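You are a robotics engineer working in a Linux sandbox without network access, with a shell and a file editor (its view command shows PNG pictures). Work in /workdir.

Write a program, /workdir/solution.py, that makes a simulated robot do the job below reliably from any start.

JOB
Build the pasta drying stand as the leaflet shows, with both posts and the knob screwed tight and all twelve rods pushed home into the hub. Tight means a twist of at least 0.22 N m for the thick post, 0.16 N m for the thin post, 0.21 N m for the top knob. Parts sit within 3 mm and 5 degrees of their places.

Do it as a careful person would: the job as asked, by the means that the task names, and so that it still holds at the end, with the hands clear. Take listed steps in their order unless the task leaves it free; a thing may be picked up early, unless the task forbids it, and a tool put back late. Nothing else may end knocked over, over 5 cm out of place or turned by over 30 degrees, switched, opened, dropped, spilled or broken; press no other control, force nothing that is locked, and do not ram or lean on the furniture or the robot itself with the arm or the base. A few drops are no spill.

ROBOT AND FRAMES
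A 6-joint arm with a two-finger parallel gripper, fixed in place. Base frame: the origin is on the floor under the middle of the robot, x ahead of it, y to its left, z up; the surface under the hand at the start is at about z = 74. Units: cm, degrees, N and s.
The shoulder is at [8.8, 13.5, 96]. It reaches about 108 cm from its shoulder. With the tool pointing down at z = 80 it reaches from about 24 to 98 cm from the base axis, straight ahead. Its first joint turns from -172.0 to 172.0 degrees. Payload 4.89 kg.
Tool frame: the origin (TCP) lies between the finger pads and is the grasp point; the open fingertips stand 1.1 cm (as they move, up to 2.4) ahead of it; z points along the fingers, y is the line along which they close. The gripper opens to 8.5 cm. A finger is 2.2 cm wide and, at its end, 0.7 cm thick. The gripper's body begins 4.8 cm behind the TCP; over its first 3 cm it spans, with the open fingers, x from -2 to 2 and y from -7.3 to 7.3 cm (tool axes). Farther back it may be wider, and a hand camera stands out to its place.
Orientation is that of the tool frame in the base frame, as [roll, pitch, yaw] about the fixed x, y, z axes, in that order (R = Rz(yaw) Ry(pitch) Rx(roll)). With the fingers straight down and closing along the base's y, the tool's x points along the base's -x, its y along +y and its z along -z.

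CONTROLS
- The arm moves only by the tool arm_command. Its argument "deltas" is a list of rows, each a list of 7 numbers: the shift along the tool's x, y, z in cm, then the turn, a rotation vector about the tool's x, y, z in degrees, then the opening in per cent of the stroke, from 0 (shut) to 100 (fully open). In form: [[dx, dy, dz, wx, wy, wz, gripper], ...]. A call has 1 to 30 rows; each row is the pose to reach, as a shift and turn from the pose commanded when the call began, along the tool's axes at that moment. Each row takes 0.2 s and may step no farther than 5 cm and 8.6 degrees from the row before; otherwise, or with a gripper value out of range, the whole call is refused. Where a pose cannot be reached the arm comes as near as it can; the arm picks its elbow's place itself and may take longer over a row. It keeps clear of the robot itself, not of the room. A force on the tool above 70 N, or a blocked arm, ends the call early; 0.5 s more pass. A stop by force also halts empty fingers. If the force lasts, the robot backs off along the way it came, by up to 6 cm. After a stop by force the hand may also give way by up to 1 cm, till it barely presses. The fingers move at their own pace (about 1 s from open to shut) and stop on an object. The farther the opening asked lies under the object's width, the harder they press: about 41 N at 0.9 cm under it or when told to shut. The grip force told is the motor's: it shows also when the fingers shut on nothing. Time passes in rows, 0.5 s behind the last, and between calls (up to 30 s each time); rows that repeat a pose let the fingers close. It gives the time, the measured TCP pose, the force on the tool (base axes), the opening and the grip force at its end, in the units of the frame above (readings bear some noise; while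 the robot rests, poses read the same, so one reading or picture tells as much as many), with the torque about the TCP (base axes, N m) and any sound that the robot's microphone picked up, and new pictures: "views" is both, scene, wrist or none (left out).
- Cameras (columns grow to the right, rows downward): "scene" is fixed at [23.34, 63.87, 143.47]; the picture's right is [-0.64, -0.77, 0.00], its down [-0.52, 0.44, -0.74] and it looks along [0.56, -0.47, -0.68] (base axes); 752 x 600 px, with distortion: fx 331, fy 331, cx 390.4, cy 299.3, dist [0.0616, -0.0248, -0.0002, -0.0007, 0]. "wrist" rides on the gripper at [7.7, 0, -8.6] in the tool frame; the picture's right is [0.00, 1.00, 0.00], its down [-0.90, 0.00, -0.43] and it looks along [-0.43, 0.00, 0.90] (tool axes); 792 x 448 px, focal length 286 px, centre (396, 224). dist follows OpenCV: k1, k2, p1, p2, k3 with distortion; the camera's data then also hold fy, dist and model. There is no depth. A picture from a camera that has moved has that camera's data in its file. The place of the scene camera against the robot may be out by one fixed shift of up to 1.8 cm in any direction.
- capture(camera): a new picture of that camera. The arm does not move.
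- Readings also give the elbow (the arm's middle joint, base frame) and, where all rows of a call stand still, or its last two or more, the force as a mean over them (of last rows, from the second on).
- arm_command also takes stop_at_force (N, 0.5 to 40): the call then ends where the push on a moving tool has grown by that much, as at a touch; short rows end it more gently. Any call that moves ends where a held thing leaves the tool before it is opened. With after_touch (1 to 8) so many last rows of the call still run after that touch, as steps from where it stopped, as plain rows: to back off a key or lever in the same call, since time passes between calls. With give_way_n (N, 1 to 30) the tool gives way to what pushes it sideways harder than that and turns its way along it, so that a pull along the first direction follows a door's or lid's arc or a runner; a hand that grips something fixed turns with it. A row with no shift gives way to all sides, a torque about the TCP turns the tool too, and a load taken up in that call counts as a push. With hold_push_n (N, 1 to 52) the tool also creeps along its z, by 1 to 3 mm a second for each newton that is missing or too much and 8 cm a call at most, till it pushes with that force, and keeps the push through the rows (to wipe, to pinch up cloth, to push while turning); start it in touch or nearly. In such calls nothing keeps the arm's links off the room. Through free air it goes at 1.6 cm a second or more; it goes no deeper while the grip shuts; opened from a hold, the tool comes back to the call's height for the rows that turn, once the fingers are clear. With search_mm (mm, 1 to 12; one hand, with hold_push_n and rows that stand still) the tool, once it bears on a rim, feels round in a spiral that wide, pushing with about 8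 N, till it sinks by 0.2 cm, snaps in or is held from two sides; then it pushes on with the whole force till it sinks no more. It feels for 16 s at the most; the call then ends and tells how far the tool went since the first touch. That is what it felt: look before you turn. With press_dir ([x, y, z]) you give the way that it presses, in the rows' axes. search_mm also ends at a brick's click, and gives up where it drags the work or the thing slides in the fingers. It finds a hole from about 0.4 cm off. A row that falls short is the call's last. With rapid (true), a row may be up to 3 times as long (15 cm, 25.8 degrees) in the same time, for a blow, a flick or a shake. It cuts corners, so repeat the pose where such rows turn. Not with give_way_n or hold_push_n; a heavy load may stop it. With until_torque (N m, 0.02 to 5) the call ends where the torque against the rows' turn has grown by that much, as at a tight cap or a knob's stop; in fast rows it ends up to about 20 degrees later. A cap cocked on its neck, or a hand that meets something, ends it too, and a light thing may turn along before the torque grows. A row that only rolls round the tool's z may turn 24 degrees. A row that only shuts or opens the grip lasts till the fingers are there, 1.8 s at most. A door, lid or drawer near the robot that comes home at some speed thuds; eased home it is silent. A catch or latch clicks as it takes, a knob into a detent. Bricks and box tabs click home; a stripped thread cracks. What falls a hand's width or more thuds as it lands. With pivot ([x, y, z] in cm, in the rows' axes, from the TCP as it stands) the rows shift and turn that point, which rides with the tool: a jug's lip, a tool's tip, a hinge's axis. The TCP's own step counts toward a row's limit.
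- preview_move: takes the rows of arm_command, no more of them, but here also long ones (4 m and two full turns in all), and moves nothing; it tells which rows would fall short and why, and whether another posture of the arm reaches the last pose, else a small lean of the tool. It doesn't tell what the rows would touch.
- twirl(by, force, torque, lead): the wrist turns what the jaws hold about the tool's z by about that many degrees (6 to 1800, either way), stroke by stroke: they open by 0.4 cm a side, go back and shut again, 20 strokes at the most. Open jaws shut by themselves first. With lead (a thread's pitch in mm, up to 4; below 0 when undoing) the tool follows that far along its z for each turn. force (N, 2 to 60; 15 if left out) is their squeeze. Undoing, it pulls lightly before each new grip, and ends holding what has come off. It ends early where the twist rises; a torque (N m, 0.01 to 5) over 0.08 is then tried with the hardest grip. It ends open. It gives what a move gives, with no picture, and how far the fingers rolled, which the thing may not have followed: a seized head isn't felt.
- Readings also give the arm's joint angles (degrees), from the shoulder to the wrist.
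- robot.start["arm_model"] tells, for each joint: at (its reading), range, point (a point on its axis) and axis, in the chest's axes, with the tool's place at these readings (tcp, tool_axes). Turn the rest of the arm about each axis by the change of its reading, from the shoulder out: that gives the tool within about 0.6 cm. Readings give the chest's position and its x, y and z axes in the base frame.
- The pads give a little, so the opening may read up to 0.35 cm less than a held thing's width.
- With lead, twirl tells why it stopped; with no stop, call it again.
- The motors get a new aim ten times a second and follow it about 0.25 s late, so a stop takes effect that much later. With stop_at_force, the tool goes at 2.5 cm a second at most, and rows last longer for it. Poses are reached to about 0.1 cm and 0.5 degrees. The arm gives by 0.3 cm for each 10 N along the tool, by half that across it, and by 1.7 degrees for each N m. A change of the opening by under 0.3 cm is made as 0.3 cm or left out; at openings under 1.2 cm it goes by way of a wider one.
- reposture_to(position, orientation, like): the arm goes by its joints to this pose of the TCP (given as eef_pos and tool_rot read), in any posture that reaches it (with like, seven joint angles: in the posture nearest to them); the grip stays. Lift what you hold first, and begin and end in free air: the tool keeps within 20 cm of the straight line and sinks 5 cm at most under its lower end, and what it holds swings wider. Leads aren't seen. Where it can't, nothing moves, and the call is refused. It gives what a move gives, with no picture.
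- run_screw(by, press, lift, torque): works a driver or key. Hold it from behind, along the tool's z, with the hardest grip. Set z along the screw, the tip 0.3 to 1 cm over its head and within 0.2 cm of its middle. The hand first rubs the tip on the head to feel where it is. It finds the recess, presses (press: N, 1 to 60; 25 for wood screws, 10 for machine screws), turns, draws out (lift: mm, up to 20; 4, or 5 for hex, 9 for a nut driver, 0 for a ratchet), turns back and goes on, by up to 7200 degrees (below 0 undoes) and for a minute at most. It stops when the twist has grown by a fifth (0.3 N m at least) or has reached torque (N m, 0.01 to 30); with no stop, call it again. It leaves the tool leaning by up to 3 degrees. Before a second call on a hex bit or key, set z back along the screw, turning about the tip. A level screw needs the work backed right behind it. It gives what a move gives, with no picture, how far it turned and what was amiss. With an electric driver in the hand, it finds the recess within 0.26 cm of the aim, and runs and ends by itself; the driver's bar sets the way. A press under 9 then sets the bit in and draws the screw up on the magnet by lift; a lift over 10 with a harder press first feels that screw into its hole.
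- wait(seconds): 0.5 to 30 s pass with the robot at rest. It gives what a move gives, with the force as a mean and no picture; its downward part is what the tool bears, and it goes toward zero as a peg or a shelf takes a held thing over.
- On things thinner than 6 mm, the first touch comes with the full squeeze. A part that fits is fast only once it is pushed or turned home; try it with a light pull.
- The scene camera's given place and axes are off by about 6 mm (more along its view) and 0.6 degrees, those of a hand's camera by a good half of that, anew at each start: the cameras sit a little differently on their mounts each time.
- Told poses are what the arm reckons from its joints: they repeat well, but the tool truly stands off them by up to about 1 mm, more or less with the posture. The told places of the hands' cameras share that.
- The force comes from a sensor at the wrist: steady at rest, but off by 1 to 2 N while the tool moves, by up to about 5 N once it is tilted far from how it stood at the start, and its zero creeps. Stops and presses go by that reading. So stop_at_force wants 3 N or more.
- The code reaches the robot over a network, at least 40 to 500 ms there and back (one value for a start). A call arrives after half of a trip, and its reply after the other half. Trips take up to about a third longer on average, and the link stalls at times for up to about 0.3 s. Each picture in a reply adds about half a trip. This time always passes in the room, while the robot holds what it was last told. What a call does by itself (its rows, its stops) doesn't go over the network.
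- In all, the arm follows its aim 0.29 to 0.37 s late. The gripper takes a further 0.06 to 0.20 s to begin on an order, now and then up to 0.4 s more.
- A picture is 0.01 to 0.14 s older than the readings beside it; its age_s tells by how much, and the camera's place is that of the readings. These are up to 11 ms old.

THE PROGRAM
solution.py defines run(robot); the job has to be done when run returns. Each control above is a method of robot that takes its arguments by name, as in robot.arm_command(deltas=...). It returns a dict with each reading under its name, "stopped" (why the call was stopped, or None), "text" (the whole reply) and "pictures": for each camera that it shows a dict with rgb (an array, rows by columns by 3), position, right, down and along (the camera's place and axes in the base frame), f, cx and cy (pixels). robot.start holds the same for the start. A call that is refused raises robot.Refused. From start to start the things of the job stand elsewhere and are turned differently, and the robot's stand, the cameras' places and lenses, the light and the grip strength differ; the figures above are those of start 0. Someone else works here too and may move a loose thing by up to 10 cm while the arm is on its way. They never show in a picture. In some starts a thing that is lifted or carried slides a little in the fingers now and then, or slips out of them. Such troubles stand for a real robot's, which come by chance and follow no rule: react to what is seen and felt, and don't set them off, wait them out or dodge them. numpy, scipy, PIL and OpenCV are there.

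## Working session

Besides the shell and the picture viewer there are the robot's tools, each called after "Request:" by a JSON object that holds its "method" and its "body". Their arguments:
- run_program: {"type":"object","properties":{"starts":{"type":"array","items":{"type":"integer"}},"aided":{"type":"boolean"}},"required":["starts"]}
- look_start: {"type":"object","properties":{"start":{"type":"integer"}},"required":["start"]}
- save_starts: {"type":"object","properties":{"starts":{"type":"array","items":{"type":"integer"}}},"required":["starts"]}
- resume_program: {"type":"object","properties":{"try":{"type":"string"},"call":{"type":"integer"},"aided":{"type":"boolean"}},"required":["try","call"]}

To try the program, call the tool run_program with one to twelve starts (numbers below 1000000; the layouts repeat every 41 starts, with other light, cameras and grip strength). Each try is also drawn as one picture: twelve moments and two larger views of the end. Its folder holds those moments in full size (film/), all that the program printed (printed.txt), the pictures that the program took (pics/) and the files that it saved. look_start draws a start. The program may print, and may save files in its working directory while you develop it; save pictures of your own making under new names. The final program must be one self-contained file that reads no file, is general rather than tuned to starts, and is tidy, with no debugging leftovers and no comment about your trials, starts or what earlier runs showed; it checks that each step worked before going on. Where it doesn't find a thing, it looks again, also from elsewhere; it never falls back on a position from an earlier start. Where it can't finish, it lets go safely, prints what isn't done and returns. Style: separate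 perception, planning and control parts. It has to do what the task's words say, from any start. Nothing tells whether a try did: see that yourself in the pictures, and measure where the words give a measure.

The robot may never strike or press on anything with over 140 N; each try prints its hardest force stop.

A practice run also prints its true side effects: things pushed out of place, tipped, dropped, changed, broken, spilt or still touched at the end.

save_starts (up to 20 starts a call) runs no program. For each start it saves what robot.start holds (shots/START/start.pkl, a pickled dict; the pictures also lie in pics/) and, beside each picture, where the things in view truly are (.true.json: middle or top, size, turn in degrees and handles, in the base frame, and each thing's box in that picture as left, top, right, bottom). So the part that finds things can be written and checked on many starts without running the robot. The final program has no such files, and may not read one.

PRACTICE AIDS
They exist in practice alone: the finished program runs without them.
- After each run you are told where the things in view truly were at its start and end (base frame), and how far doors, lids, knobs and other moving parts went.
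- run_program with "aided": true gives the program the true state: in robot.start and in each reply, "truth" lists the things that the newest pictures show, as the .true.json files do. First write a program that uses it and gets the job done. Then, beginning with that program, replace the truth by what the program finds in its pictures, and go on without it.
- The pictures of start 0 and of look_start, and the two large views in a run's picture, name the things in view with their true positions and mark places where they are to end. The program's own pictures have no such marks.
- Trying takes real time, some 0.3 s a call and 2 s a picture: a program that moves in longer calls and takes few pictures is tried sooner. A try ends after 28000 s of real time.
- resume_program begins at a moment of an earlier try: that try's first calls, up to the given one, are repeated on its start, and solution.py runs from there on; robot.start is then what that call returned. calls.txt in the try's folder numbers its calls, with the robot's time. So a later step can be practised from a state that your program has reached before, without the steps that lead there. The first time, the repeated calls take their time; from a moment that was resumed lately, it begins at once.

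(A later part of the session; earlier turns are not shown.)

Request:
{"method": "run_program", "body": {"starts": [0,1,2,3,5,6,7,8], "aided": true}}

```text
start 0: the program ran to its end; ended at 33 s after 12 calls; force stops 0; side effects: none; picture: runs/019_start0/film.png
truly, at the start (base frame, cm): marble foot middle [53.7, -18.9, 76.2], turned -44.0 degrees; flour dish middle [91.8, -22.0, 75.2], turned -131.0 degrees; rod hub middle [38.5, -66.7, 75.8], turned -179.0 degrees; brass collar middle [90.8, -0.5, 74.5], turned 166.0 degrees; drying rod middle [83.5, 10.8, 76.1], turned -67.0 degrees; drying rod middle [80.5, 9.6, 76.1], turned -67.0 degrees; drying rod middle [77.6, 8.4, 76.1], turned -67.0 degrees; drying rod middle [74.6, 7.1, 76.1], turned -67.0 degrees; drying rod middle [71.7, 5.9, 76.1], turned -67.0 degrees; drying rod middle [68.7, 4.7, 76.1], turned -67.0 degrees; drying rod middle [41.8, -35.2, 76.1], turned -38.0 degrees; drying rod middle [39.8, -37.8, 76.1], turned -38.0 degrees; drying rod middle [37.8, -40.3, 76.1], turned -38.0 degrees; drying rod middle [35.8, -42.8, 76.1], turned -38.0 degrees; drying rod middle [33.8, -45.3, 76.1], turned -38.0 degrees; drying rod middle [31.8, -47.8, 76.1], turned -38.0 degrees
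truly, at the end (base frame, cm): marble foot middle [53.7, -18.9, 76.2], turned -44.0 degrees; flour dish middle [91.8, -22.0, 75.2], turned -131.0 degrees; rod hub middle [38.5, -66.7, 75.8], turned -179.0 degrees; brass collar middle [90.8, -0.5, 74.5], turned 166.0 degrees; drying rod middle [83.5, 10.8, 76.1], turned -67.0 degrees; drying rod middle [80.5, 9.6, 76.1], turned -67.0 degrees; drying rod middle [77.6, 8.4, 76.1], turned -67.0 degrees; drying rod middle [74.6, 7.1, 76.1], turned -67.0 degrees; drying rod middle [71.7, 5.9, 76.1], turned -67.0 degrees; drying rod middle [68.7, 4.7, 76.1], turned -67.0 degrees; drying rod middle [41.8, -35.2, 76.1], turned -38.0 degrees; drying rod middle [39.8, -37.8, 76.1], turned -38.0 degrees; drying rod middle [37.8, -40.3, 76.1], turned -38.0 degrees; drying rod middle [35.8, -42.8, 76.1], turned -38.0 degrees; drying rod middle [33.8, -45.3, 76.1], turned -38.0 degrees; drying rod middle [31.8, -47.8, 76.1], turned -38.0 degrees
32.8

start 1: the program ran to its end; ended at 33 s after 12 calls; force stops 0; side effects: none; picture: runs/019_start1/film.png
truly, at the start (base frame, cm): marble foot middle [68.0, -30.7, 76.2], turned 36.0 degrees; flour dish middle [91.5, -8.5, 75.2], turned -148.0 degrees; rod hub middle [48.0, -59.2, 75.8], turned -69.0 degrees; brass collar middle [70.6, -48.0, 74.5], turned 46.0 degrees; drying rod middle [80.2, 9.0, 76.1], turned -50.0 degrees; drying rod middle [77.7, 6.9, 76.1], turned -50.0 degrees; drying rod middle [75.2, 4.9, 76.1], turned -50.0 degrees; drying rod middle [72.8, 2.8, 76.1], turned -50.0 degrees; drying rod middle [70.3, 0.8, 76.1], turned -50.0 degrees; drying rod middle [67.8, -1.2, 76.1], turned -50.0 degrees; drying rod middle [44.3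, -38.6, 76.1], turned -70.0 degrees; drying rod middle [41.3, -39.7, 76.1], turned -70.0 degrees; drying rod middle [38.3, -40.8, 76.1], turned -70.0 degrees; drying rod middle [35.3, -41.9, 76.1], turned -70.0 degrees; drying rod middle [32.3, -43.0, 76.1], turned -70.0 degrees; drying rod middle [29.3, -44.1, 76.1], turned -70.0 degrees
truly, at the end (base frame, cm): marble foot middle [68.0, -30.7, 76.2], turned 36.0 degrees; flour dish middle [91.5, -8.5, 75.2], turned -148.0 degrees; rod hub middle [48.0, -59.2, 75.8], turned -69.0 degrees; brass collar middle [70.6, -48.0, 74.5], turned 46.0 degrees; drying rod middle [44.3, -38.6, 76.1], turned -70.0 degrees; drying rod middle [41.3, -39.7, 76.1], turned -70.0 degrees; drying rod middle [38.3, -40.8, 76.1], turned -70.0 degrees; drying rod middle [35.3, -41.9, 76.1], turned -70.0 degrees; drying rod middle [32.3, -43.0, 76.1], turned -70.0 degrees; drying rod middle [29.3, -44.1, 76.1], turned -70.0 degrees; thick post middle [56.3, -12.5, 75.8], turned 61.0 degrees; thin post middle [59.8, -46.9, 81.3], turned -141.0 degrees; leaflet middle [92.3, -49.1, 87.3], turned -138.0 degrees; rod rest middle [36.8, -41.3, 75.1], turned -160.0 degrees
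28.9

start 2: the program ran to its end; ended at 32 s after 12 calls; force stops 0; side effects: none; picture: runs/019_start2/film.png
truly, at the start (base frame, cm): marble foot middle [62.5, -16.2, 76.2], turned -57.0 degrees; flour dish middle [102.1, -8.3, 75.2], turned -69.0 degrees; rod hub middle [44.2, -63.4, 75.8], turned -81.0 degrees; brass collar middle [56.9, -45.8, 74.5], turned 18.0 degrees; drying rod middle [81.6, 15.5, 76.1], turned -20.0 degrees; drying rod middle [80.5, 12.5, 76.1], turned -20.0 degrees; drying rod middle [79.4, 9.5, 76.1], turned -20.0 degrees; drying rod middle [78.3, 6.5, 76.1], turned -20.0 degrees; drying rod middle [77.2, 3.5, 76.1], turned -20.0 degrees; drying rod middle [76.1, 0.5, 76.1], turned -20.0 degrees; drying rod middle [35.6, -42.2, 76.1], turned -74.0 degrees; drying rod middle [32.5, -43.1, 76.1], turned -74.0 degrees; drying rod middle [29.5, -43.9, 76.1], turned -74.0 degrees; drying rod middle [26.4, -44.8, 76.1], turned -74.0 degrees; drying rod middle [23.3, -45.7, 76.1], turned -74.0 degrees; drying rod middle [20.3, -46.6, 76.1], turned -74.0 degrees
truly, at the end (base frame, cm): marble foot middle [62.5, -16.2, 76.2], turned -57.0 degrees; flour dish middle [102.1, -8.3, 75.2], turned -69.0 degrees; rod hub middle [44.2, -63.4, 75.8], turned -81.0 degrees; brass collar middle [56.9, -45.8, 74.5], turned 18.0 degrees; drying rod middle [81.6, 15.5, 76.1], turned -20.0 degrees; drying rod middle [80.5, 12.5, 76.1], turned -20.0 degrees; drying rod middle [79.4, 9.5, 76.1], turned -20.0 degrees; drying rod middle [78.3, 6.5, 76.1], turned -20.0 degrees; drying rod middle [77.2, 3.5, 76.1], turned -20.0 degrees; drying rod middle [76.1, 0.5, 76.1], turned -20.0 degrees; drying rod middle [35.6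, -42.2, 76.1], turned -74.0 degrees; drying rod middle [32.5, -43.1, 76.1], turned -74.0 degrees; drying rod middle [29.5, -43.9, 76.1], turned -74.0 degrees; drying rod middle [26.4, -44.8, 76.1], turned -74.0 degrees; drying rod middle [23.3, -45.7, 76.1], turned -74.0 degrees; drying rod middle [20.3, -46.6, 76.1], turned -74.0 degrees
33.8

start 3: the program ran to its end; ended at 33 s after 12 calls; force stops 0; side effects: none; picture: runs/019_start3/film.png
truly, at the start (base frame, cm): marble foot middle [65.4, -27.6, 76.2], turned -17.0 degrees; flour dish middle [99.2, -13.5, 75.2], turned -124.0 degrees; rod hub middle [45.3, -60.4, 75.8], turned -15.0 degrees; brass collar middle [57.7, -12.4, 74.5], turned 131.0 degrees; drying rod middle [90.5, 16.0, 76.1], turned -40.0 degrees; drying rod middle [88.4, 13.5, 76.1], turned -40.0 degrees; drying rod middle [86.4, 11.1, 76.1], turned -40.0 degrees; drying rod middle [84.3, 8.6, 76.1], turned -40.0 degrees; drying rod middle [82.3, 6.1, 76.1], turned -40.0 degrees; drying rod middle [80.3, 3.7, 76.1], turned -40.0 degrees; drying rod middle [46.9, -38.8, 76.1], turned -69.0 degrees; drying rod middle [43.9, -40.0, 76.1], turned -69.0 degrees; drying rod middle [40.9, -41.1, 76.1], turned -69.0 degrees; drying rod middle [37.9, -42.2, 76.1], turned -69.0 degrees; drying rod middle [34.9, -43.4, 76.1], turned -69.0 degrees; drying rod middle [31.9, -44.5, 76.1], turned -69.0 degrees
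truly, at the end (base frame, cm): marble foot middle [65.4, -27.6, 76.2], turned -17.0 degrees; flour dish middle [99.2, -13.5, 75.2], turned -124.0 degrees; rod hub middle [45.3, -60.4, 75.8], turned -15.0 degrees; brass collar middle [57.7, -12.4, 74.5], turned 131.0 degrees; drying rod middle [90.5, 16.0, 76.1], turned -40.0 degrees; drying rod middle [88.4, 13.5, 76.1], turned -40.0 degrees; drying rod middle [86.4, 11.1, 76.1], turned -40.0 degrees; drying rod middle [84.3, 8.6, 76.1], turned -40.0 degrees; drying rod middle [82.3, 6.1, 76.1], turned -40.0 degrees; drying rod middle [80.3, 3.7, 76.1], turned -40.0 degrees; drying rod middle [46.9, -38.8, 76.1], turned -69.0 degrees; drying rod middle [43.9, -40.0, 76.1], turned -69.0 degrees; drying rod middle [40.9, -41.1, 76.1], turned -69.0 degrees; drying rod middle [37.9, -42.2, 76.1], turned -69.0 degrees; drying rod middle [34.9, -43.4, 76.1], turned -69.0 degrees; drying rod middle [31.9, -44.5, 76.1], turned -69.0 degrees
17.8

start 5: the program ran to its end; ended at 33 s after 12 calls; force stops 0; side effects: none; picture: runs/019_start5/film.png
truly, at the start (base frame, cm): marble foot middle [54.6, -35.4, 76.2], turned 77.0 degrees; flour dish middle [95.1, -23.3, 75.2], turned -143.0 degrees; rod hub middle [38.7, -73.7, 75.8], turned 86.0 degrees; brass collar middle [71.7, -20.9, 74.5], turned 81.0 degrees; drying rod middle [70.6, 1.4, 76.1], turned -29.0 degrees; drying rod middle [69.0, -1.5, 76.1], turned -29.0 degrees; drying rod middle [67.5, -4.3, 76.1], turned -29.0 degrees; drying rod middle [66.0, -7.1, 76.1], turned -29.0 degrees; drying rod middle [64.4, -9.9, 76.1], turned -29.0 degrees; drying rod middle [62.9, -12.7, 76.1], turned -29.0 degrees; drying rod middle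 [31.9, -39.0, 76.1], turned -27.0 degrees; drying rod middle [30.4, -41.8, 76.1], turned -27.0 degrees; drying rod middle [28.9, -44.6, 76.1], turned -27.0 degrees; drying rod middle [27.5, -47.5, 76.1], turned -27.0 degrees; drying rod middle [26.0, -50.3, 76.1], turned -27.0 degrees; drying rod middle [24.6, -53.2, 76.1], turned -27.0 degrees
truly, at the end (base frame, cm): marble foot middle [54.6, -35.4, 76.2], turned 77.0 degrees; flour dish middle [95.1, -23.3, 75.2], turned -143.0 degrees; rod hub middle [38.7, -73.7, 75.8], turned 86.0 degrees; brass collar middle [71.7, -20.9, 74.5], turned 81.0 degrees; drying rod middle [70.6, 1.4, 76.1], turned -29.0 degrees; drying rod middle [69.0, -1.5, 76.1], turned -29.0 degrees; drying rod middle [67.5, -4.3, 76.1], turned -29.0 degrees; drying rod middle [66.0, -7.1, 76.1], turned -29.0 degrees; drying rod middle [64.4, -9.9, 76.1], turned -29.0 degrees; drying rod middle [62.9, -12.7, 76.1], turned -29.0 degrees; drying rod middle [31.9, -39.0, 76.1], turned -27.0 degrees; drying rod middle [30.4, -41.8, 76.1], turned -27.0 degrees; drying rod middle [28.9, -44.6, 76.1], turned -27.0 degrees; drying rod middle [27.5, -47.5, 76.1], turned -27.0 degrees; drying rod middle [26.0, -50.3, 76.1], turned -27.0 degrees; drying rod middle [24.6, -53.2, 76.1], turned -27.0 degrees
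26.9

start 6: the program ran to its end; ended at 34 s after 12 calls; force stops 0; side effects: none; picture: runs/019_start6/film.png
truly, at the start (base frame, cm): marble foot middle [42.9, -19.8, 76.2], turned -51.0 degrees; flour dish middle [89.7, -12.7, 75.2], turned -45.0 degrees; rod hub middle [33.6, -74.4, 75.8], turned 49.0 degrees; brass collar middle [65.6, -33.3, 74.5], turned -7.0 degrees; drying rod middle [77.5, 9.2, 76.1], turned -79.0 degrees; drying rod middle [74.4, 8.6, 76.1], turned -79.0 degrees; drying rod middle [71.2, 8.0, 76.1], turned -79.0 degrees; drying rod middle [68.1, 7.4, 76.1], turned -79.0 degrees; drying rod middle [65.0, 6.8, 76.1], turned -79.0 degrees; drying rod middle [61.8, 6.1, 76.1], turned -79.0 degrees; drying rod middle [38.1, -40.9, 76.1], turned -41.0 degrees; drying rod middle [36.0, -43.3, 76.1], turned -41.0 degrees; drying rod middle [33.9, -45.8, 76.1], turned -41.0 degrees; drying rod middle [31.8, -48.2, 76.1], turned -41.0 degrees; drying rod middle [29.6, -50.6, 76.1], turned -41.0 degrees; drying rod middle [27.5, -53.0, 76.1], turned -41.0 degrees
truly, at the end (base frame, cm): marble foot middle [42.9, -19.8, 76.2], turned -51.0 degrees; flour dish middle [89.7, -12.7, 75.2], turned -45.0 degrees; rod hub middle [33.6, -74.4, 75.8], turned 49.0 degrees; brass collar middle [65.6, -33.3, 74.5], turned -7.0 degrees; drying rod middle [71.2, 8.0, 76.1], turned -79.0 degrees; drying rod middle [68.1, 7.4, 76.1], turned -79.0 degrees; drying rod middle [65.0, 6.8, 76.1], turned -79.0 degrees; drying rod middle [61.8, 6.1, 76.1], turned -79.0 degrees; drying rod middle [38.1, -40.9, 76.1], turned -41.0 degrees; drying rod middle [36.0, -43.3, 76.1], turned -41.0 degrees; drying rod middle [33.9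, -45.8, 76.1], turned -41.0 degrees; drying rod middle [31.8, -48.2, 76.1], turned -41.0 degrees; drying rod middle [29.6, -50.6, 76.1], turned -41.0 degrees; drying rod middle [27.5, -53.0, 76.1], turned -41.0 degrees; thick post middle [53.3, -38.3, 75.8], turned -168.0 degrees; thin post middle [48.1, -60.0, 81.3], turned -141.0 degrees
22.5

start 7: the program ran to its end; ended at 32 s after 12 calls; force stops 0; side effects: none; picture: runs/019_start7/film.png
truly, at the start (base frame, cm): marble foot middle [52.9, -30.5, 76.2], turned 97.0 degrees; flour dish middle [95.6, -19.5, 75.2], turned 114.0 degrees; rod hub middle [53.1, -80.7, 75.8], turned 91.0 degrees; brass collar middle [71.0, -38.9, 74.5], turned -54.0 degrees; drying rod middle [84.2, -3.5, 76.1], turned -80.0 degrees; drying rod middle [81.1, -4.1, 76.1], turned -80.0 degrees; drying rod middle [77.9, -4.7, 76.1], turned -80.0 degrees; drying rod middle [74.8, -5.2, 76.1], turned -80.0 degrees; drying rod middle [71.6, -5.8, 76.1], turned -80.0 degrees; drying rod middle [68.5, -6.3, 76.1], turned -80.0 degrees; drying rod middle [33.3, -45.3, 76.1], turned -23.0 degrees; drying rod middle [32.1, -48.2, 76.1], turned -23.0 degrees; drying rod middle [30.8, -51.2, 76.1], turned -23.0 degrees; drying rod middle [29.6, -54.1, 76.1], turned -23.0 degrees; drying rod middle [28.3, -57.1, 76.1], turned -23.0 degrees; drying rod middle [27.1, -60.0, 76.1], turned -23.0 degrees
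truly, at the end (base frame, cm): marble foot middle [52.9, -30.5, 76.2], turned 97.0 degrees; flour dish middle [95.6, -19.5, 75.2], turned 114.0 degrees; rod hub middle [53.1, -80.7, 75.8], turned 91.0 degrees; brass collar middle [71.0, -38.9, 74.5], turned -54.0 degrees; drying rod middle [84.2, -3.5, 76.1], turned -80.0 degrees; drying rod middle [81.1, -4.1, 76.1], turned -80.0 degrees; drying rod middle [77.9, -4.7, 76.1], turned -80.0 degrees; drying rod middle [74.8, -5.2, 76.1], turned -80.0 degrees; drying rod middle [71.6, -5.8, 76.1], turned -80.0 degrees; drying rod middle [68.5, -6.3, 76.1], turned -80.0 degrees; drying rod middle [33.3, -45.3, 76.1], turned -23.0 degrees; drying rod middle [32.1, -48.2, 76.1], turned -23.0 degrees; drying rod middle [30.8, -51.2, 76.1], turned -23.0 degrees; drying rod middle [29.6, -54.1, 76.1], turned -23.0 degrees; drying rod middle [28.3, -57.1, 76.1], turned -23.0 degrees; drying rod middle [27.1, -60.0, 76.1], turned -23.0 degrees
24.3

start 8: the program ran to its end; ended at 31 s after 12 calls; force stops 0; side effects: none; picture: runs/019_start8/film.png
truly, at the start (base frame, cm): marble foot middle [54.2, -21.1, 76.2], turned 145.0 degrees; flour dish middle [85.3, -20.4, 75.2], turned -127.0 degrees; rod hub middle [38.8, -79.4, 75.8], turned 171.0 degrees; brass collar middle [69.8, -26.2, 74.5], turned -158.0 degrees; drying rod middle [74.4, 6.9, 76.1], turned -24.0 degrees; drying rod middle [73.1, 4.0, 76.1], turned -24.0 degrees; drying rod middle [71.8, 1.1, 76.1], turned -24.0 degrees; drying rod middle [70.4, -1.9, 76.1], turned -24.0 degrees; drying rod middle [69.1, -4.8, 76.1], turned -24.0 degrees; drying rod middle [67.8, -7.7, 76.1], turned -24.0 degrees; drying rod middle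 [39.4, -37.8, 76.1], turned -61.0 degrees; drying rod middle [36.6, -39.4, 76.1], turned -61.0 degrees; drying rod middle [33.8, -40.9, 76.1], turned -61.0 degrees; drying rod middle [31.0, -42.4, 76.1], turned -61.0 degrees; drying rod middle [28.2, -43.9, 76.1], turned -61.0 degrees; drying rod middle [25.4, -45.5, 76.1], turned -61.0 degrees
truly, at the end (base frame, cm): marble foot middle [54.2, -21.1, 76.2], turned 145.0 degrees; flour dish middle [85.3, -20.4, 75.2], turned -127.0 degrees; rod hub middle [38.8, -79.4, 75.8], turned 171.0 degrees; brass collar middle [69.8, -26.2, 74.5], turned -158.0 degrees; drying rod middle [74.4, 6.9, 76.1], turned -24.0 degrees; drying rod middle [73.1, 4.0, 76.1], turned -24.0 degrees; drying rod middle [71.8, 1.1, 76.1], turned -24.0 degrees; drying rod middle [70.4, -1.9, 76.1], turned -24.0 degrees; drying rod middle [69.1, -4.8, 76.1], turned -24.0 degrees; drying rod middle [67.8, -7.7, 76.1], turned -24.0 degrees; drying rod middle [39.4, -37.8, 76.1], turned -61.0 degrees; drying rod middle [36.6, -39.4, 76.1], turned -61.0 degrees; drying rod middle [33.8, -40.9, 76.1], turned -61.0 degrees; drying rod middle [31.0, -42.4, 76.1], turned -61.0 degrees; drying rod middle [28.2, -43.9, 76.1], turned -61.0 degrees; drying rod middle [25.4, -45.5, 76.1], turned -61.0 degrees
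31.3
```

```bash
cd /workdir; ls; ls dev runs; cat dev/geo.py dev/base.py dev/tile.py; cat solution.py
```

```text
dev
pics
runs
shots
solution.py
start0
dev:
a.png
b.png
base.py
cal0.py
dims.py
fit0.py
geo.py
m0.png
m12.png
m16.png
m4.png
m8.png
mont.py
tile.py

runs:
002_start1
004_start4
005_start4
006_start4
007_start4
008_start4
009_start4
010_start4
011_start4
012_start4
013_start4
014_start4
015_start4
016_start4
017_start4
018_start4
019_start0
019_start1
019_start2
019_start3
019_start5
019_start6
019_start7
019_start8
import numpy as np, cv2, pickle, json
from scipy.spatial.transform import Rotation as Rot
def load(i): return pickle.load(open(f'/workdir/shots/{i}/start.pkl','rb'))
def truth(i): return json.load(open(f'/workdir/shots/{i}/pics/000_scene.true.json'))['things']
def loadpic(path):
    p=json.load(open(path[:-4]+'.json')); p={k:(np.array(v) if isinstance(v,list) else v) for k,v in p.items()}
    p['rgb']=cv2.imread(path)[:,:,::-1].copy(); return p
def KD(p):
    K=np.array([[p['f'],0,p['cx']],[0,p.get('fy',p['f']),p['cy']],[0,0,1.]]); return K,np.array(p.get('dist',np.zeros(5)),float)
def ray(p,uv):
    K,D=KD(p); n=cv2.undistortPoints(np.array(uv,float).reshape(-1,1,2),K,D).reshape(-1,2)
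    d=n[:,:1]*p['right']+n[:,1:]*p['down']+p['along']; return d
def onz(p,uv,z):
    d=ray(p,uv); return p['position']+d*((z-p['position'][2])/d[:,2:])
def proj(p,X):
    X=np.array(X,float).reshape(-1,3)-p['position']; c=np.stack([X@p['right'],X@p['down'],X@p['along']],1)
    K,D=KD(p); return cv2.projectPoints(c,np.zeros(3),np.zeros(3),K,D)[0].reshape(-1,2)
import numpy as np, cv2, pickle
from scipy.spatial.transform import Rotation as Rot
Z=np.array([0,0,1.])
def unit(v):
    v=np.asarray(v,float); return v/np.linalg.norm(v)
def rpy(a): return Rot.from_euler('xyz',a,degrees=True).as_matrix()
def rv(v): return Rot.from_rotvec(np.asarray(v,float),degrees=True).as_matrix()
def rvec(R): return Rot.from_matrix(R).as_rotvec(degrees=True)
def hd(a): return np.array([np.cos(np.radians(a)),np.sin(np.radians(a)),0])
def down(yaw,tilt=0):
    return rv([0,0,yaw])@rv([0,-tilt,0])@np.diag([-1.,1,-1])
CAM=np.array([7.7,0,-8.6])
class Arm:
    def __init__(s,robot,g=8.5):
        s.r=robot; s.last=robot.start; s.g=g
    @property
    def p(s): return np.array(s.last['eef_pos'])
    @property
    def R(s): return rpy(s.last['tool_rot'])
    def show(s,tag=''):
        l=s.last; print(tag,l['clock'],l['eef_pos'],l['tool_rot'],'F',l['force'],'T',l['torque'],'g',l['grip_width'],l['grasp_force'],'j',l['joint angles'][6],(l['stopped'] or '')[:70],
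          [x for x in l['text'].split('\n') if x.split(':')[0] not in('clock','eef_pos','tool_rot','force','torque','grip_width','grasp_force','joint angles','elbow','chest position','chest axes',"joints allow a turn about the tool's z of") and not x.startswith('stopped')])
    def go(s,p=None,R=None,g=None,step=4.,turn=8.,views='none',hold=0,**kw):
        p0,R0=s.p,s.R
        p=p0 if p is None else np.array(p,float); R=R0 if R is None else R
        if g is not None: s.g=g
        n=int(max(1,np.ceil(np.linalg.norm(p-p0)/step),np.ceil(np.linalg.norm(rvec(R0.T@R))/turn)))
        w=rvec(R0.T@R); P=[(p0+(p-p0)*i/n,R0@rv(w*i/n)) for i in range(1,n+1)]+[(p,R)]*hold
        for k in range(0,len(P),30):
            c=P[k:k+30]
            rows=[[*map(float,R0.T@(a-p0)),*map(float,rvec(R0.T@b)),float(s.g/8.5*100)] for a,b in c]
            s.last=s.r.arm_command(deltas=rows,views=views if k+30>=len(P) else 'none',**kw)
            if s.last['stopped']: break
            p0,R0=c[-1]
        return s.last
    def look(s,target,dist,yaw,tilt):
        R=down(yaw,tilt); a=R@np.array([-0.4323,0,0.9018])
        c=np.array(target)-a*dist
        return s.go(c-R@CAM,R,hold=2,views='wrist')
seen={}
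def tr(l,*names):
    for t in l.get('truth',[]):
        if t['name'] in names or ('new' in names and t['name'] not in('marble foot','flour dish','rod hub','drying rod','thick post','thin post','rod rest','leaflet','brass collar')): print('   ',t['name'],t['centre'],t['size'],t['yaw'],t['tilt'])
def spin(a,axis,w,n,pitch=0.125):
    for i in range(n):
        j=a.last['joint angles'][6]; back=-160-j; k=int(np.ceil(abs(back)/23.5)); o=(w+1.0)/8.5*100
        R=a.R; d=R.T@np.array([axis[0]-a.p[0],axis[1]-a.p[1],0])
        a.last=a.r.arm_command(deltas=[[0,0,0,0,0,0,o]]+[[d[0],d[1],0,0,0,back*(m+1)/k,o] for m in range(k)],views='none')
        g=(w-0.3)/8.5*100
        a.last=a.r.arm_command(deltas=[[0,0,0,0,0,0,g]]*2+[[0,0,pitch*(m+1)*23/360,0,0,23*(m+1),g] for m in range(14)],views='none',until_torque=0.15)
        a.show('spin')
        if a.last['stopped']: break
import sys,cv2,numpy as np
def tile(ims,cols,out,labels=None):
    h=max(i.shape[0] for i in ims); w=max(i.shape[1] for i in ims); rows=-(-len(ims)//cols)
    c=np.zeros((h*rows,w*cols,3),np.uint8)
    for k,i in enumerate(ims):
        y,x=k//cols*h,k%cols*w; c[y:y+i.shape[0],x:x+i.shape[1]]=i
        if labels: cv2.putText(c,str(labels[k]),(x+4,y+14),0,0.45,(0,255,255),1)
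    cv2.imwrite(out,c)
if __name__=='__main__':
    # out cols scale crop(x0,y0,x1,y1|-) files
    out,cols,s,crop=sys.argv[1],int(sys.argv[2]),float(sys.argv[3]),sys.argv[4]; ims=[]
    for f in sys.argv[5:]:
        i=cv2.imread(f)
        if crop!='-':
            x0,y0,x1,y1=map(int,crop.split(',')); i=i[y0:y1,x0:x1]
        ims.append(cv2.resize(i,None,fx=s,fy=s,interpolation=cv2.INTER_CUBIC if s>1 else cv2.INTER_AREA))
    tile(ims,cols,out,[f.split('/')[-1][:-4] for f in sys.argv[5:]])
import numpy as np, cv2, pickle
from scipy.spatial.transform import Rotation as Rot
Z=np.array([0,0,1.])
def unit(v):
    v=np.asarray(v,float); return v/np.linalg.norm(v)
def rpy(a): return Rot.from_euler('xyz',a,degrees=True).as_matrix()
def rv(v): return Rot.from_rotvec(np.asarray(v,float),degrees=True).as_matrix()
def rvec(R): return Rot.from_matrix(R).as_rotvec(degrees=True)
def hd(a): return np.array([np.cos(np.radians(a)),np.sin(np.radians(a)),0])
def down(yaw,tilt=0):
    return rv([0,0,yaw])@rv([0,-tilt,0])@np.diag([-1.,1,-1])
CAM=np.array([7.7,0,-8.6])
class Arm:
    def __init__(s,robot,g=8.5):
        s.r=robot; s.last=robot.start; s.g=g
    @property
    def p(s): return np.array(s.last['eef_pos'])
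    @property
    def R(s): return rpy(s.last['tool_rot'])
    def show(s,tag=''):
        l=s.last; print(tag,l['clock'],l['eef_pos'],l['tool_rot'],'F',l['force'],'T',l['torque'],'g',l['grip_width'],l['grasp_force'],'j',l['joint angles'][6],(l['stopped'] or '')[:70],
          [x for x in l['text'].split('\n') if x.split(':')[0] not in('clock','eef_pos','tool_rot','force','torque','grip_width','grasp_force','joint angles','elbow','chest position','chest axes',"joints allow a turn about the tool's z of") and not x.startswith('stopped')])
    def go(s,p=None,R=None,g=None,step=4.,turn=8.,views='none',hold=0,**kw):
        p0,R0=s.p,s.R
        p=p0 if p is None else np.array(p,float); R=R0 if R is None else R
        if g is not None: s.g=g
        n=int(max(1,np.ceil(np.linalg.norm(p-p0)/step),np.ceil(np.linalg.norm(rvec(R0.T@R))/turn)))
        w=rvec(R0.T@R); P=[(p0+(p-p0)*i/n,R0@rv(w*i/n)) for i in range(1,n+1)]+[(p,R)]*hold
        for k in range(0,len(P),30):
            c=P[k:k+30]
            rows=[[*map(float,R0.T@(a-p0)),*map(float,rvec(R0.T@b)),float(s.g/8.5*100)] for a,b in c]
            s.last=s.r.arm_command(deltas=rows,views=views if k+30>=len(P) else 'none',**kw)
            if s.last['stopped']: break
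            p0,R0=c[-1]
        return s.last
    def look(s,target,dist,yaw,tilt):
        R=down(yaw,tilt); a=R@np.array([-0.4323,0,0.9018])
        c=np.array(target)-a*dist
        return s.go(c-R@CAM,R,hold=2,views='wrist')
seen={}
def tr(l,*names):
    for t in l.get('truth',[]):
        if t['name'] in names or ('new' in names and t['name'] not in('marble foot','flour dish','rod hub','drying rod','thick post','thin post','rod rest','leaflet','brass collar')): print('   ',t['name'],t['centre'],t['size'],t['yaw'],t['tilt'])
def spin(a,axis,w,n,pitch=0.125):
    for i in range(n):
        j=a.last['joint angles'][6]; back=-160-j; k=int(np.ceil(abs(back)/23.5)); o=(w+1.0)/8.5*100
        R=a.R; d=R.T@np.array([axis[0]-a.p[0],axis[1]-a.p[1],0])
        a.last=a.r.arm_command(deltas=[[0,0,0,0,0,0,o]]+[[d[0],d[1],0,0,0,back*(m+1)/k,o] for m in range(k)],views='none')
        g=(w-0.3)/8.5*100
        a.last=a.r.arm_command(deltas=[[0,0,0,0,0,0,g]]*2+[[0,0,pitch*(m+1)*23/360,0,0,23*(m+1),g] for m in range(14)],views='none',until_torque=0.15)
        a.show('spin')
        if a.last['stopped']: break
def run(robot):
    a=Arm(robot); B=np.array([6.,0,0]); T={}
    def note():
        for t in a.last['truth']: T[(t['name'],tuple(t['centre']))]=t
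    note()
    a.go(a.p*[1,1,0]+Z*116)
    for r,az,t in [(55,5,0),(55,-30,0),(55,-65,0),(78,-65,5),(78,-42,5),(78,-19,5),(78,4,5)]:
        a.go(B+hd(az)*r+Z*116,down(az,t),step=4.8,hold=1,views='wrist'); note()
    F=np.array([t['centre'] for t in T.values() if t['name']=='marble foot'][0]); az=np.degrees(np.arctan2(F[1],F[0]-6))
    for dy in (0,80,-80):
        R=down(az+dy); a.go(F+hd(az+dy)*-1+Z*19,R,step=4.8,hold=1,views='wrist'); note()
    a.go(g=0,hold=4); print(a.last['grasp_force'])
    pickle.dump(list(T.values()),open('truth.pkl','wb'))
```

```bash
cd /workdir; cat dev/fit0.py dev/dims.py dev/cal0.py; ls runs/019_start0 runs/019_start0/pics; cat runs/019_start0/pics/001_wrist.json 2>/dev/null | head -50
```

```text
from geo import *
from scipy.optimize import least_squares
from scipy.ndimage import map_coordinates, gaussian_filter1d
def unit(v): return v/np.linalg.norm(v,axis=-1,keepdims=True)
def basis(a):
    u=unit(np.cross(a,[0,0,1.]) if abs(a[2])<0.9 else np.cross([0,1.,0],a)); return u,np.cross(a,u)
def circle(c,a,r,ang):
    u,v=basis(a); n=np.cos(ang)[:,None]*u+np.sin(ang)[:,None]*v; return c+r*n,np.cross(a,n),n
def pr(p,X):
    X=X-p['position']; z=X@p['along']; return np.stack([p['cx']+p['f']*(X@p['right'])/z,p['cy']+p['f']*(X@p['down'])/z],-1)
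def corr(p,m):
    A=np.stack([p['right'],p['down'],p['along']],1); q=dict(p); q['position']=p['position']+A@m[:3]
    B=A@Rot.from_rotvec(m[3:6],degrees=True).as_matrix(); q['right'],q['down'],q['along']=B.T; return q
def edges(p,P,T,rng):
    uv=pr(p,P); t=unit(pr(p,P+0.01*T)-uv); n=np.stack([-t[:,1],t[:,0]],1)
    s=np.arange(-rng-2,rng+2.01,0.25); S=uv[:,None]+s[None,:,None]*n[:,None]
    im=p['rgb'].astype(float)
    pf=np.stack([sum(map_coordinates(im[...,c],[S[...,1]+k*t[:,1:],S[...,0]+k*t[:,:1]],order=1,mode='nearest') for k in(-1,0,1))/3 for c in range(3)],-1)
    g=np.linalg.norm(gaussian_filter1d(pf,2.5,axis=1,order=1),axis=2)*4; g2=g[:,8:-8]; k=g2.argmax(1)+8; i=np.arange(len(k))
    d=0.5*(g[i,k-1]-g[i,k+1])/np.minimum(g[i,k-1]-2*g[i,k]+g[i,k+1],-1e-6)
    off=s[k]+0.25*np.clip(d,-1,1)
    return uv+off[:,None]*n,n,g[i,k]
def draw(p,Ps,box,s):
    x0,y0,x1,y1=box; im=cv2.resize(p['rgb'][y0:y1,x0:x1,::-1],None,fx=s,fy=s,interpolation=cv2.INTER_CUBIC)
    for P in Ps:
        for u in pr(p,P): cv2.circle(im,(int((u[0]-x0+.5)*s),int((u[1]-y0+.5)*s)),1,(0,255,0),-1)
    return im
from fit0 import *
from tile import tile
M=np.array([-0.255,0.1,0.65,-0.05,0,0.0])
L=lambda r,n: corr(loadpic(f'/workdir/runs/00{r}_start4/pics/{n:03d}_wrist.png'),M)
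Z=np.array([0,0,1.])
def cyl(eye,c,a,z0,z1,r,n=60,inner=False):
    ang=np.linspace(0,2*np.pi,n,endpoint=False); out=[]
    for z,s in((z0,-1),(z1,1)):
        P,T,N=circle(c+a*z,a,r,ang); side=((eye-P)*N).sum(1)>0; cap=((eye-P)@a)*s>0
        out.append((P,T,(side|cap) if inner else side!=cap))
    d=eye-c; d=d-a*(d@a); D=np.linalg.norm(d); u=d/D; v=np.cross(a,u); cs=min(r/D,1); 
    for s in(-1,1):
        P=c+r*(cs*u+s*np.sqrt(1-cs*cs)*v)+np.linspace(z0,z1,14)[1:-1,None]*a; out.append((P,np.tile(a,(12,1)),np.ones(12,bool)&(cs<1)))
    return [np.concatenate(x) for x in zip(*out)]
def fit(model,x,V,rngs=(8,5,3,2),name=''):
    x=np.array(x,float)
    for rng in rngs:
        obs=[]
        for p in V:
            P,T,ok=model(x,p['position']); e,n,g=edges(p,P[ok],T[ok],rng); obs.append((ok,e,n))
        res=lambda x: np.concatenate([((pr(p,model(x,p['position'])[0][ok])-e)*n).sum(1) for p,(ok,e,n) in zip(V,obs)])
        r=least_squares(res,x,loss='cauchy',f_scale=0.4); x=r.x
    print(name,np.round(x,2),round(np.median(abs(r.fun)),2)); return x
def cat(*a): return [np.concatenate(x) for x in zip(*a)]
def ring(c,r,n=60):
    P,T,N=circle(np.array(c),Z,r,np.linspace(0,2*np.pi,n,endpoint=False)); return P,T,np.ones(n,bool)
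if __name__=='__main__':
    fit(lambda x,e:cyl(e,np.array([x[0],x[1],74]),Z,x[4],x[2],x[3]),[73.1,-29.8,3.2,1.6,0],[L(5,30),L(5,32),L(5,35),L(4,25)],name='knob x y h r z0')
    fit(lambda x,e:cyl(e,np.array([x[0],x[1],74]),Z,0,x[2],x[3],inner=True),[104.4,-16.4,1,1.4],[L(4,45)],name='collar')
    def thick(x,e):
        a=np.array([np.cos(np.radians(x[2])),np.sin(np.radians(x[2])),0]); return cyl(e,np.array([x[0],x[1],x[5]]),a,-x[3]/2,x[3]/2,x[4])
    x=fit(thick,[51.4,-22.8,62,10,1.8,75.8],[L(5,46),L(5,48),L(4,27)],name='thick')
    p=L(5,46); print('stud tip',np.linalg.norm(onz(p,[(266+(764-390)/1.5,100+(548-375)/1.5)],75.8)[0,:2]-x[:2])-x[3]/2)
    x=fit(lambda x,e:cyl(e,np.array([x[0],x[1],74]),Z,x[4],x[2],x[3]),[57.9,-70.6,8,1.3,0],[L(5,57),L(5,59),L(4,32)],name='thin')
    fit(lambda y,e:cyl(e,np.array([x[0],x[1],74]),Z,8,y[0],y[1]),[14,.4],[L(5,57),L(5,59),L(4,32)],name='thin stud')
    for p,v in((L(5,59),100+(1051-750)/1.5),(L(4,32),70+(826-450)/1.5)):
        zs=np.linspace(84,92,801); u=pr(p,np.array([[x[0],x[1],z] for z in zs])); print('stud top',zs[np.argmin(abs(u[:,1]-v))])
    V=[L(5,63),L(5,66),L(4,35),L(4,38)]
    x=fit(lambda x,e:ring([x[0],x[1],74+x[2]],x[3]),[41.8,-69.3,2.4,4.9],V,name='hub top')
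    fit(lambda x,e:ring([x[0],x[1],74+x[2]],x[3]),[41.8,-69.3,3.6,2],V,(3,2),name='boss')
    fit(lambda x,e:ring([x[0],x[1],74+x[2]],x[3]),[41.8,-69.3,3.6,.45],V,(3,2),name='hole')
    V=[L(5,39),L(5,42),L(4,23)]
    fit(lambda x,e:ring([x[0],x[1],74+x[2]],x[3]),[92.9,-23.6,2.4,7.5],V,(3,2),name='dish rim')
    fit(lambda x,e:ring([x[0],x[1],74+x[2]],x[3]),[92.9,-23.6,2.4,7.1],V,(2,1),name='dish rim in')
    fit(lambda x,e:ring([x[0],x[1],74+x[2]],x[3]),[92.9,-23.6,.4,.45],V,(3,2),name='dish hole')
    fit(lambda x,e:ring([x[0],x[1],74+x[2]],x[3]),[92.9,-23.6,.4,6.6],V[1:],(3,2),name='dish floor')
    p=L(5,39); print('dish bottom r',np.linalg.norm(onz(p,[(266+(1370-1170)/1.5,100+71/1.5)],74)[0,:2]-[92.9,-23.6]))
    p=L(5,66); X=lambda u,v:(266+(u-1170)/1.5,100+(v-750)/1.5)
    for uv in [X(1372,849),X(1295,860),X(1449,859),X(1352,849),X(1392,849),X(1372,831),X(1372,866)]:
        d=ray(p,[uv])[0]; o=p['position']-[41.8,-69.3,74]; t=np.roots([d[:2]@d[:2],2*o[:2]@d[:2],o[:2]@o[:2]-4.9**2]).min(); q=o+t*d; print('hole az',np.degrees(np.arctan2(q[1],q[0])).round(1),q[2].round(2))
    # leaflet
    def tri(obs):
        A=np.zeros((3,3)); b=np.zeros(3)
        for p,uv in obs:
            d=unit(ray(p,[uv])[0]); Q=np.eye(3)-np.outer(d,d); A+=Q; b+=Q@p['position']
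        return np.linalg.solve(A,b)
    s=load(4)['pictures']['scene']
    br=onz(L(4,10),[(150+176/1.6,(766-640)/1.6)],74.1)[0]; bl=onz(L(4,13),[(150+640/1.6,(776-640)/1.6)],74.1)[0]
    tl=tri([(s,(458.5,70)),(L(4,6),(150+621/1.6,528/1.6))]); trr=tri([(s,(642.5,149.5)),(L(4,8),(150+185/1.6,522/1.6))])
    print(bl,br,tl,trr,np.linalg.norm(bl-br),np.linalg.norm(tl-bl),onz(s,[(576.5,254)],74))
    p=L(4,41); Y=lambda u,v:(220+(u-1050)/1.5,70+(v-900)/1.5)
    q=onz(p,[Y(1093,1025),Y(1543,1025),Y(1095,1045),Y(1136,1203),Y(1500,1203)],75.9)-[35.4,-52.7,0]; a=np.array([np.cos(np.radians(-55)),np.sin(np.radians(-55)),0]); print(q@a,q@np.cross(Z,a))
from fit0 import *
import glob
fs=sorted(glob.glob('/workdir/runs/005_start4/pics/*wrist.png'))[1:]
V=[loadpic(f) for f in fs[:10]]
sift=cv2.SIFT_create(contrastThreshold=0.02)
F=[]
for p in V:
    m=np.zeros((448,792),np.uint8); P,_,_=circle(np.array([63.4,-42.9,76.2]),np.array([0,0,1.]),8.8,np.linspace(0,6.28,50))
    cv2.fillPoly(m,[pr(p,P).astype(np.int32)],255)
    k,d=sift.detectAndCompute(cv2.cvtColor(p['rgb'],cv2.COLOR_RGB2GRAY),m); F.append((np.array([x.pt for x in k])-0.25,d))
M=[]
for i in range(10):
  for j in range(i):
    ms=cv2.BFMatcher().knnMatch(F[i][1],F[j][1],k=2)
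    a=np.array([(F[i][0][m.queryIdx],F[j][0][m.trainIdx]) for m,n in ms if m.distance<0.75*n.distance])
    if len(a)<3: continue
    ok=np.linalg.norm(onz(V[i],a[:,0],76.2)-onz(V[j],a[:,1],76.2),axis=1)<1.5
    M.append((i,j,a[ok]))
print(sum(len(m[2]) for m in M))
def res(x):
    C=[corr(p,x[:6]) for p in V]
    if len(x)>7:
        for c in C: c['f']=c['f']+x[7]; c['dist']=np.array([x[8],0,0,0,0])
    return np.concatenate([(onz(C[i],a[:,0],x[6])-onz(C[j],a[:,1],x[6]))[:,:2].ravel() for i,j,a in M if len(a)])
for x0 in ([0]*6+[76.2],[0]*6+[76.2,0,0]):
    r=least_squares(res,np.array(x0,float),loss='soft_l1',f_scale=0.03,diff_step=None,x_scale=1)
    print(np.round(r.x,3),np.median(abs(r.fun)), np.sqrt(np.diag(np.linalg.inv(r.jac.T@r.jac))).round(2))
# edge based
def run(x,rng):
    obs=[]
    ang=np.linspace(0,2*np.pi,180,endpoint=False)
    for p in V:
        c=corr(p,x[:6]); P,T,N=circle(np.array([x[6],x[7],x[8]]),np.array([0,0,1.]),x[9],ang)
        uv=pr(c,P); ok=(((c['position']-P)*N).sum(1)<0)&((uv[:,1]<262)|((abs(uv[:,0]-396)<95)&(uv[:,1]<390)))&(uv[:,1]>5)
        e,n,g=edges(c,P[ok],T[ok],rng); obs.append((ang[ok],e,n))
    def res(x):
        return np.concatenate([((pr(corr(p,x[:6]),circle(x[6:9],np.array([0,0,1.]),x[9],a)[0])-e)*n).sum(1) for p,(a,e,n) in zip(V,obs)])
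    r=least_squares(res,x,loss='cauchy',f_scale=0.3); print(np.round(r.x,3),np.median(abs(r.fun))); return r.x
x=np.array([*r.x[:6],63.4,-42.9,r.x[6],9.5])
for rng in (5,3,2): x=run(x,rng)
runs/019_start0:
calls.txt
film
film.png
pics
printed.txt
solution.py
truth.pkl

runs/019_start0/pics:
000_scene.json
000_scene.png
000_wrist.json
000_wrist.png
002_wrist.json
002_wrist.png
003_wrist.json
003_wrist.png
005_wrist.json
005_wrist.png
006_wrist.json
006_wrist.png
007_wrist.json
007_wrist.png
009_wrist.json
009_wrist.png
010_wrist.json
010_wrist.png
012_wrist.json
012_wrist.png
013_wrist.json
013_wrist.png
015_wrist.json
015_wrist.png
```

```bash
cd /workdir; python3 dev/tile.py dev/a.png 3 0.8 - runs/019_start0/pics/*wrist.png; python3 dev/tile.py dev/b.png 3 0.8 - runs/019_start3/pics/*wrist.png
```

```text
(no output)
```

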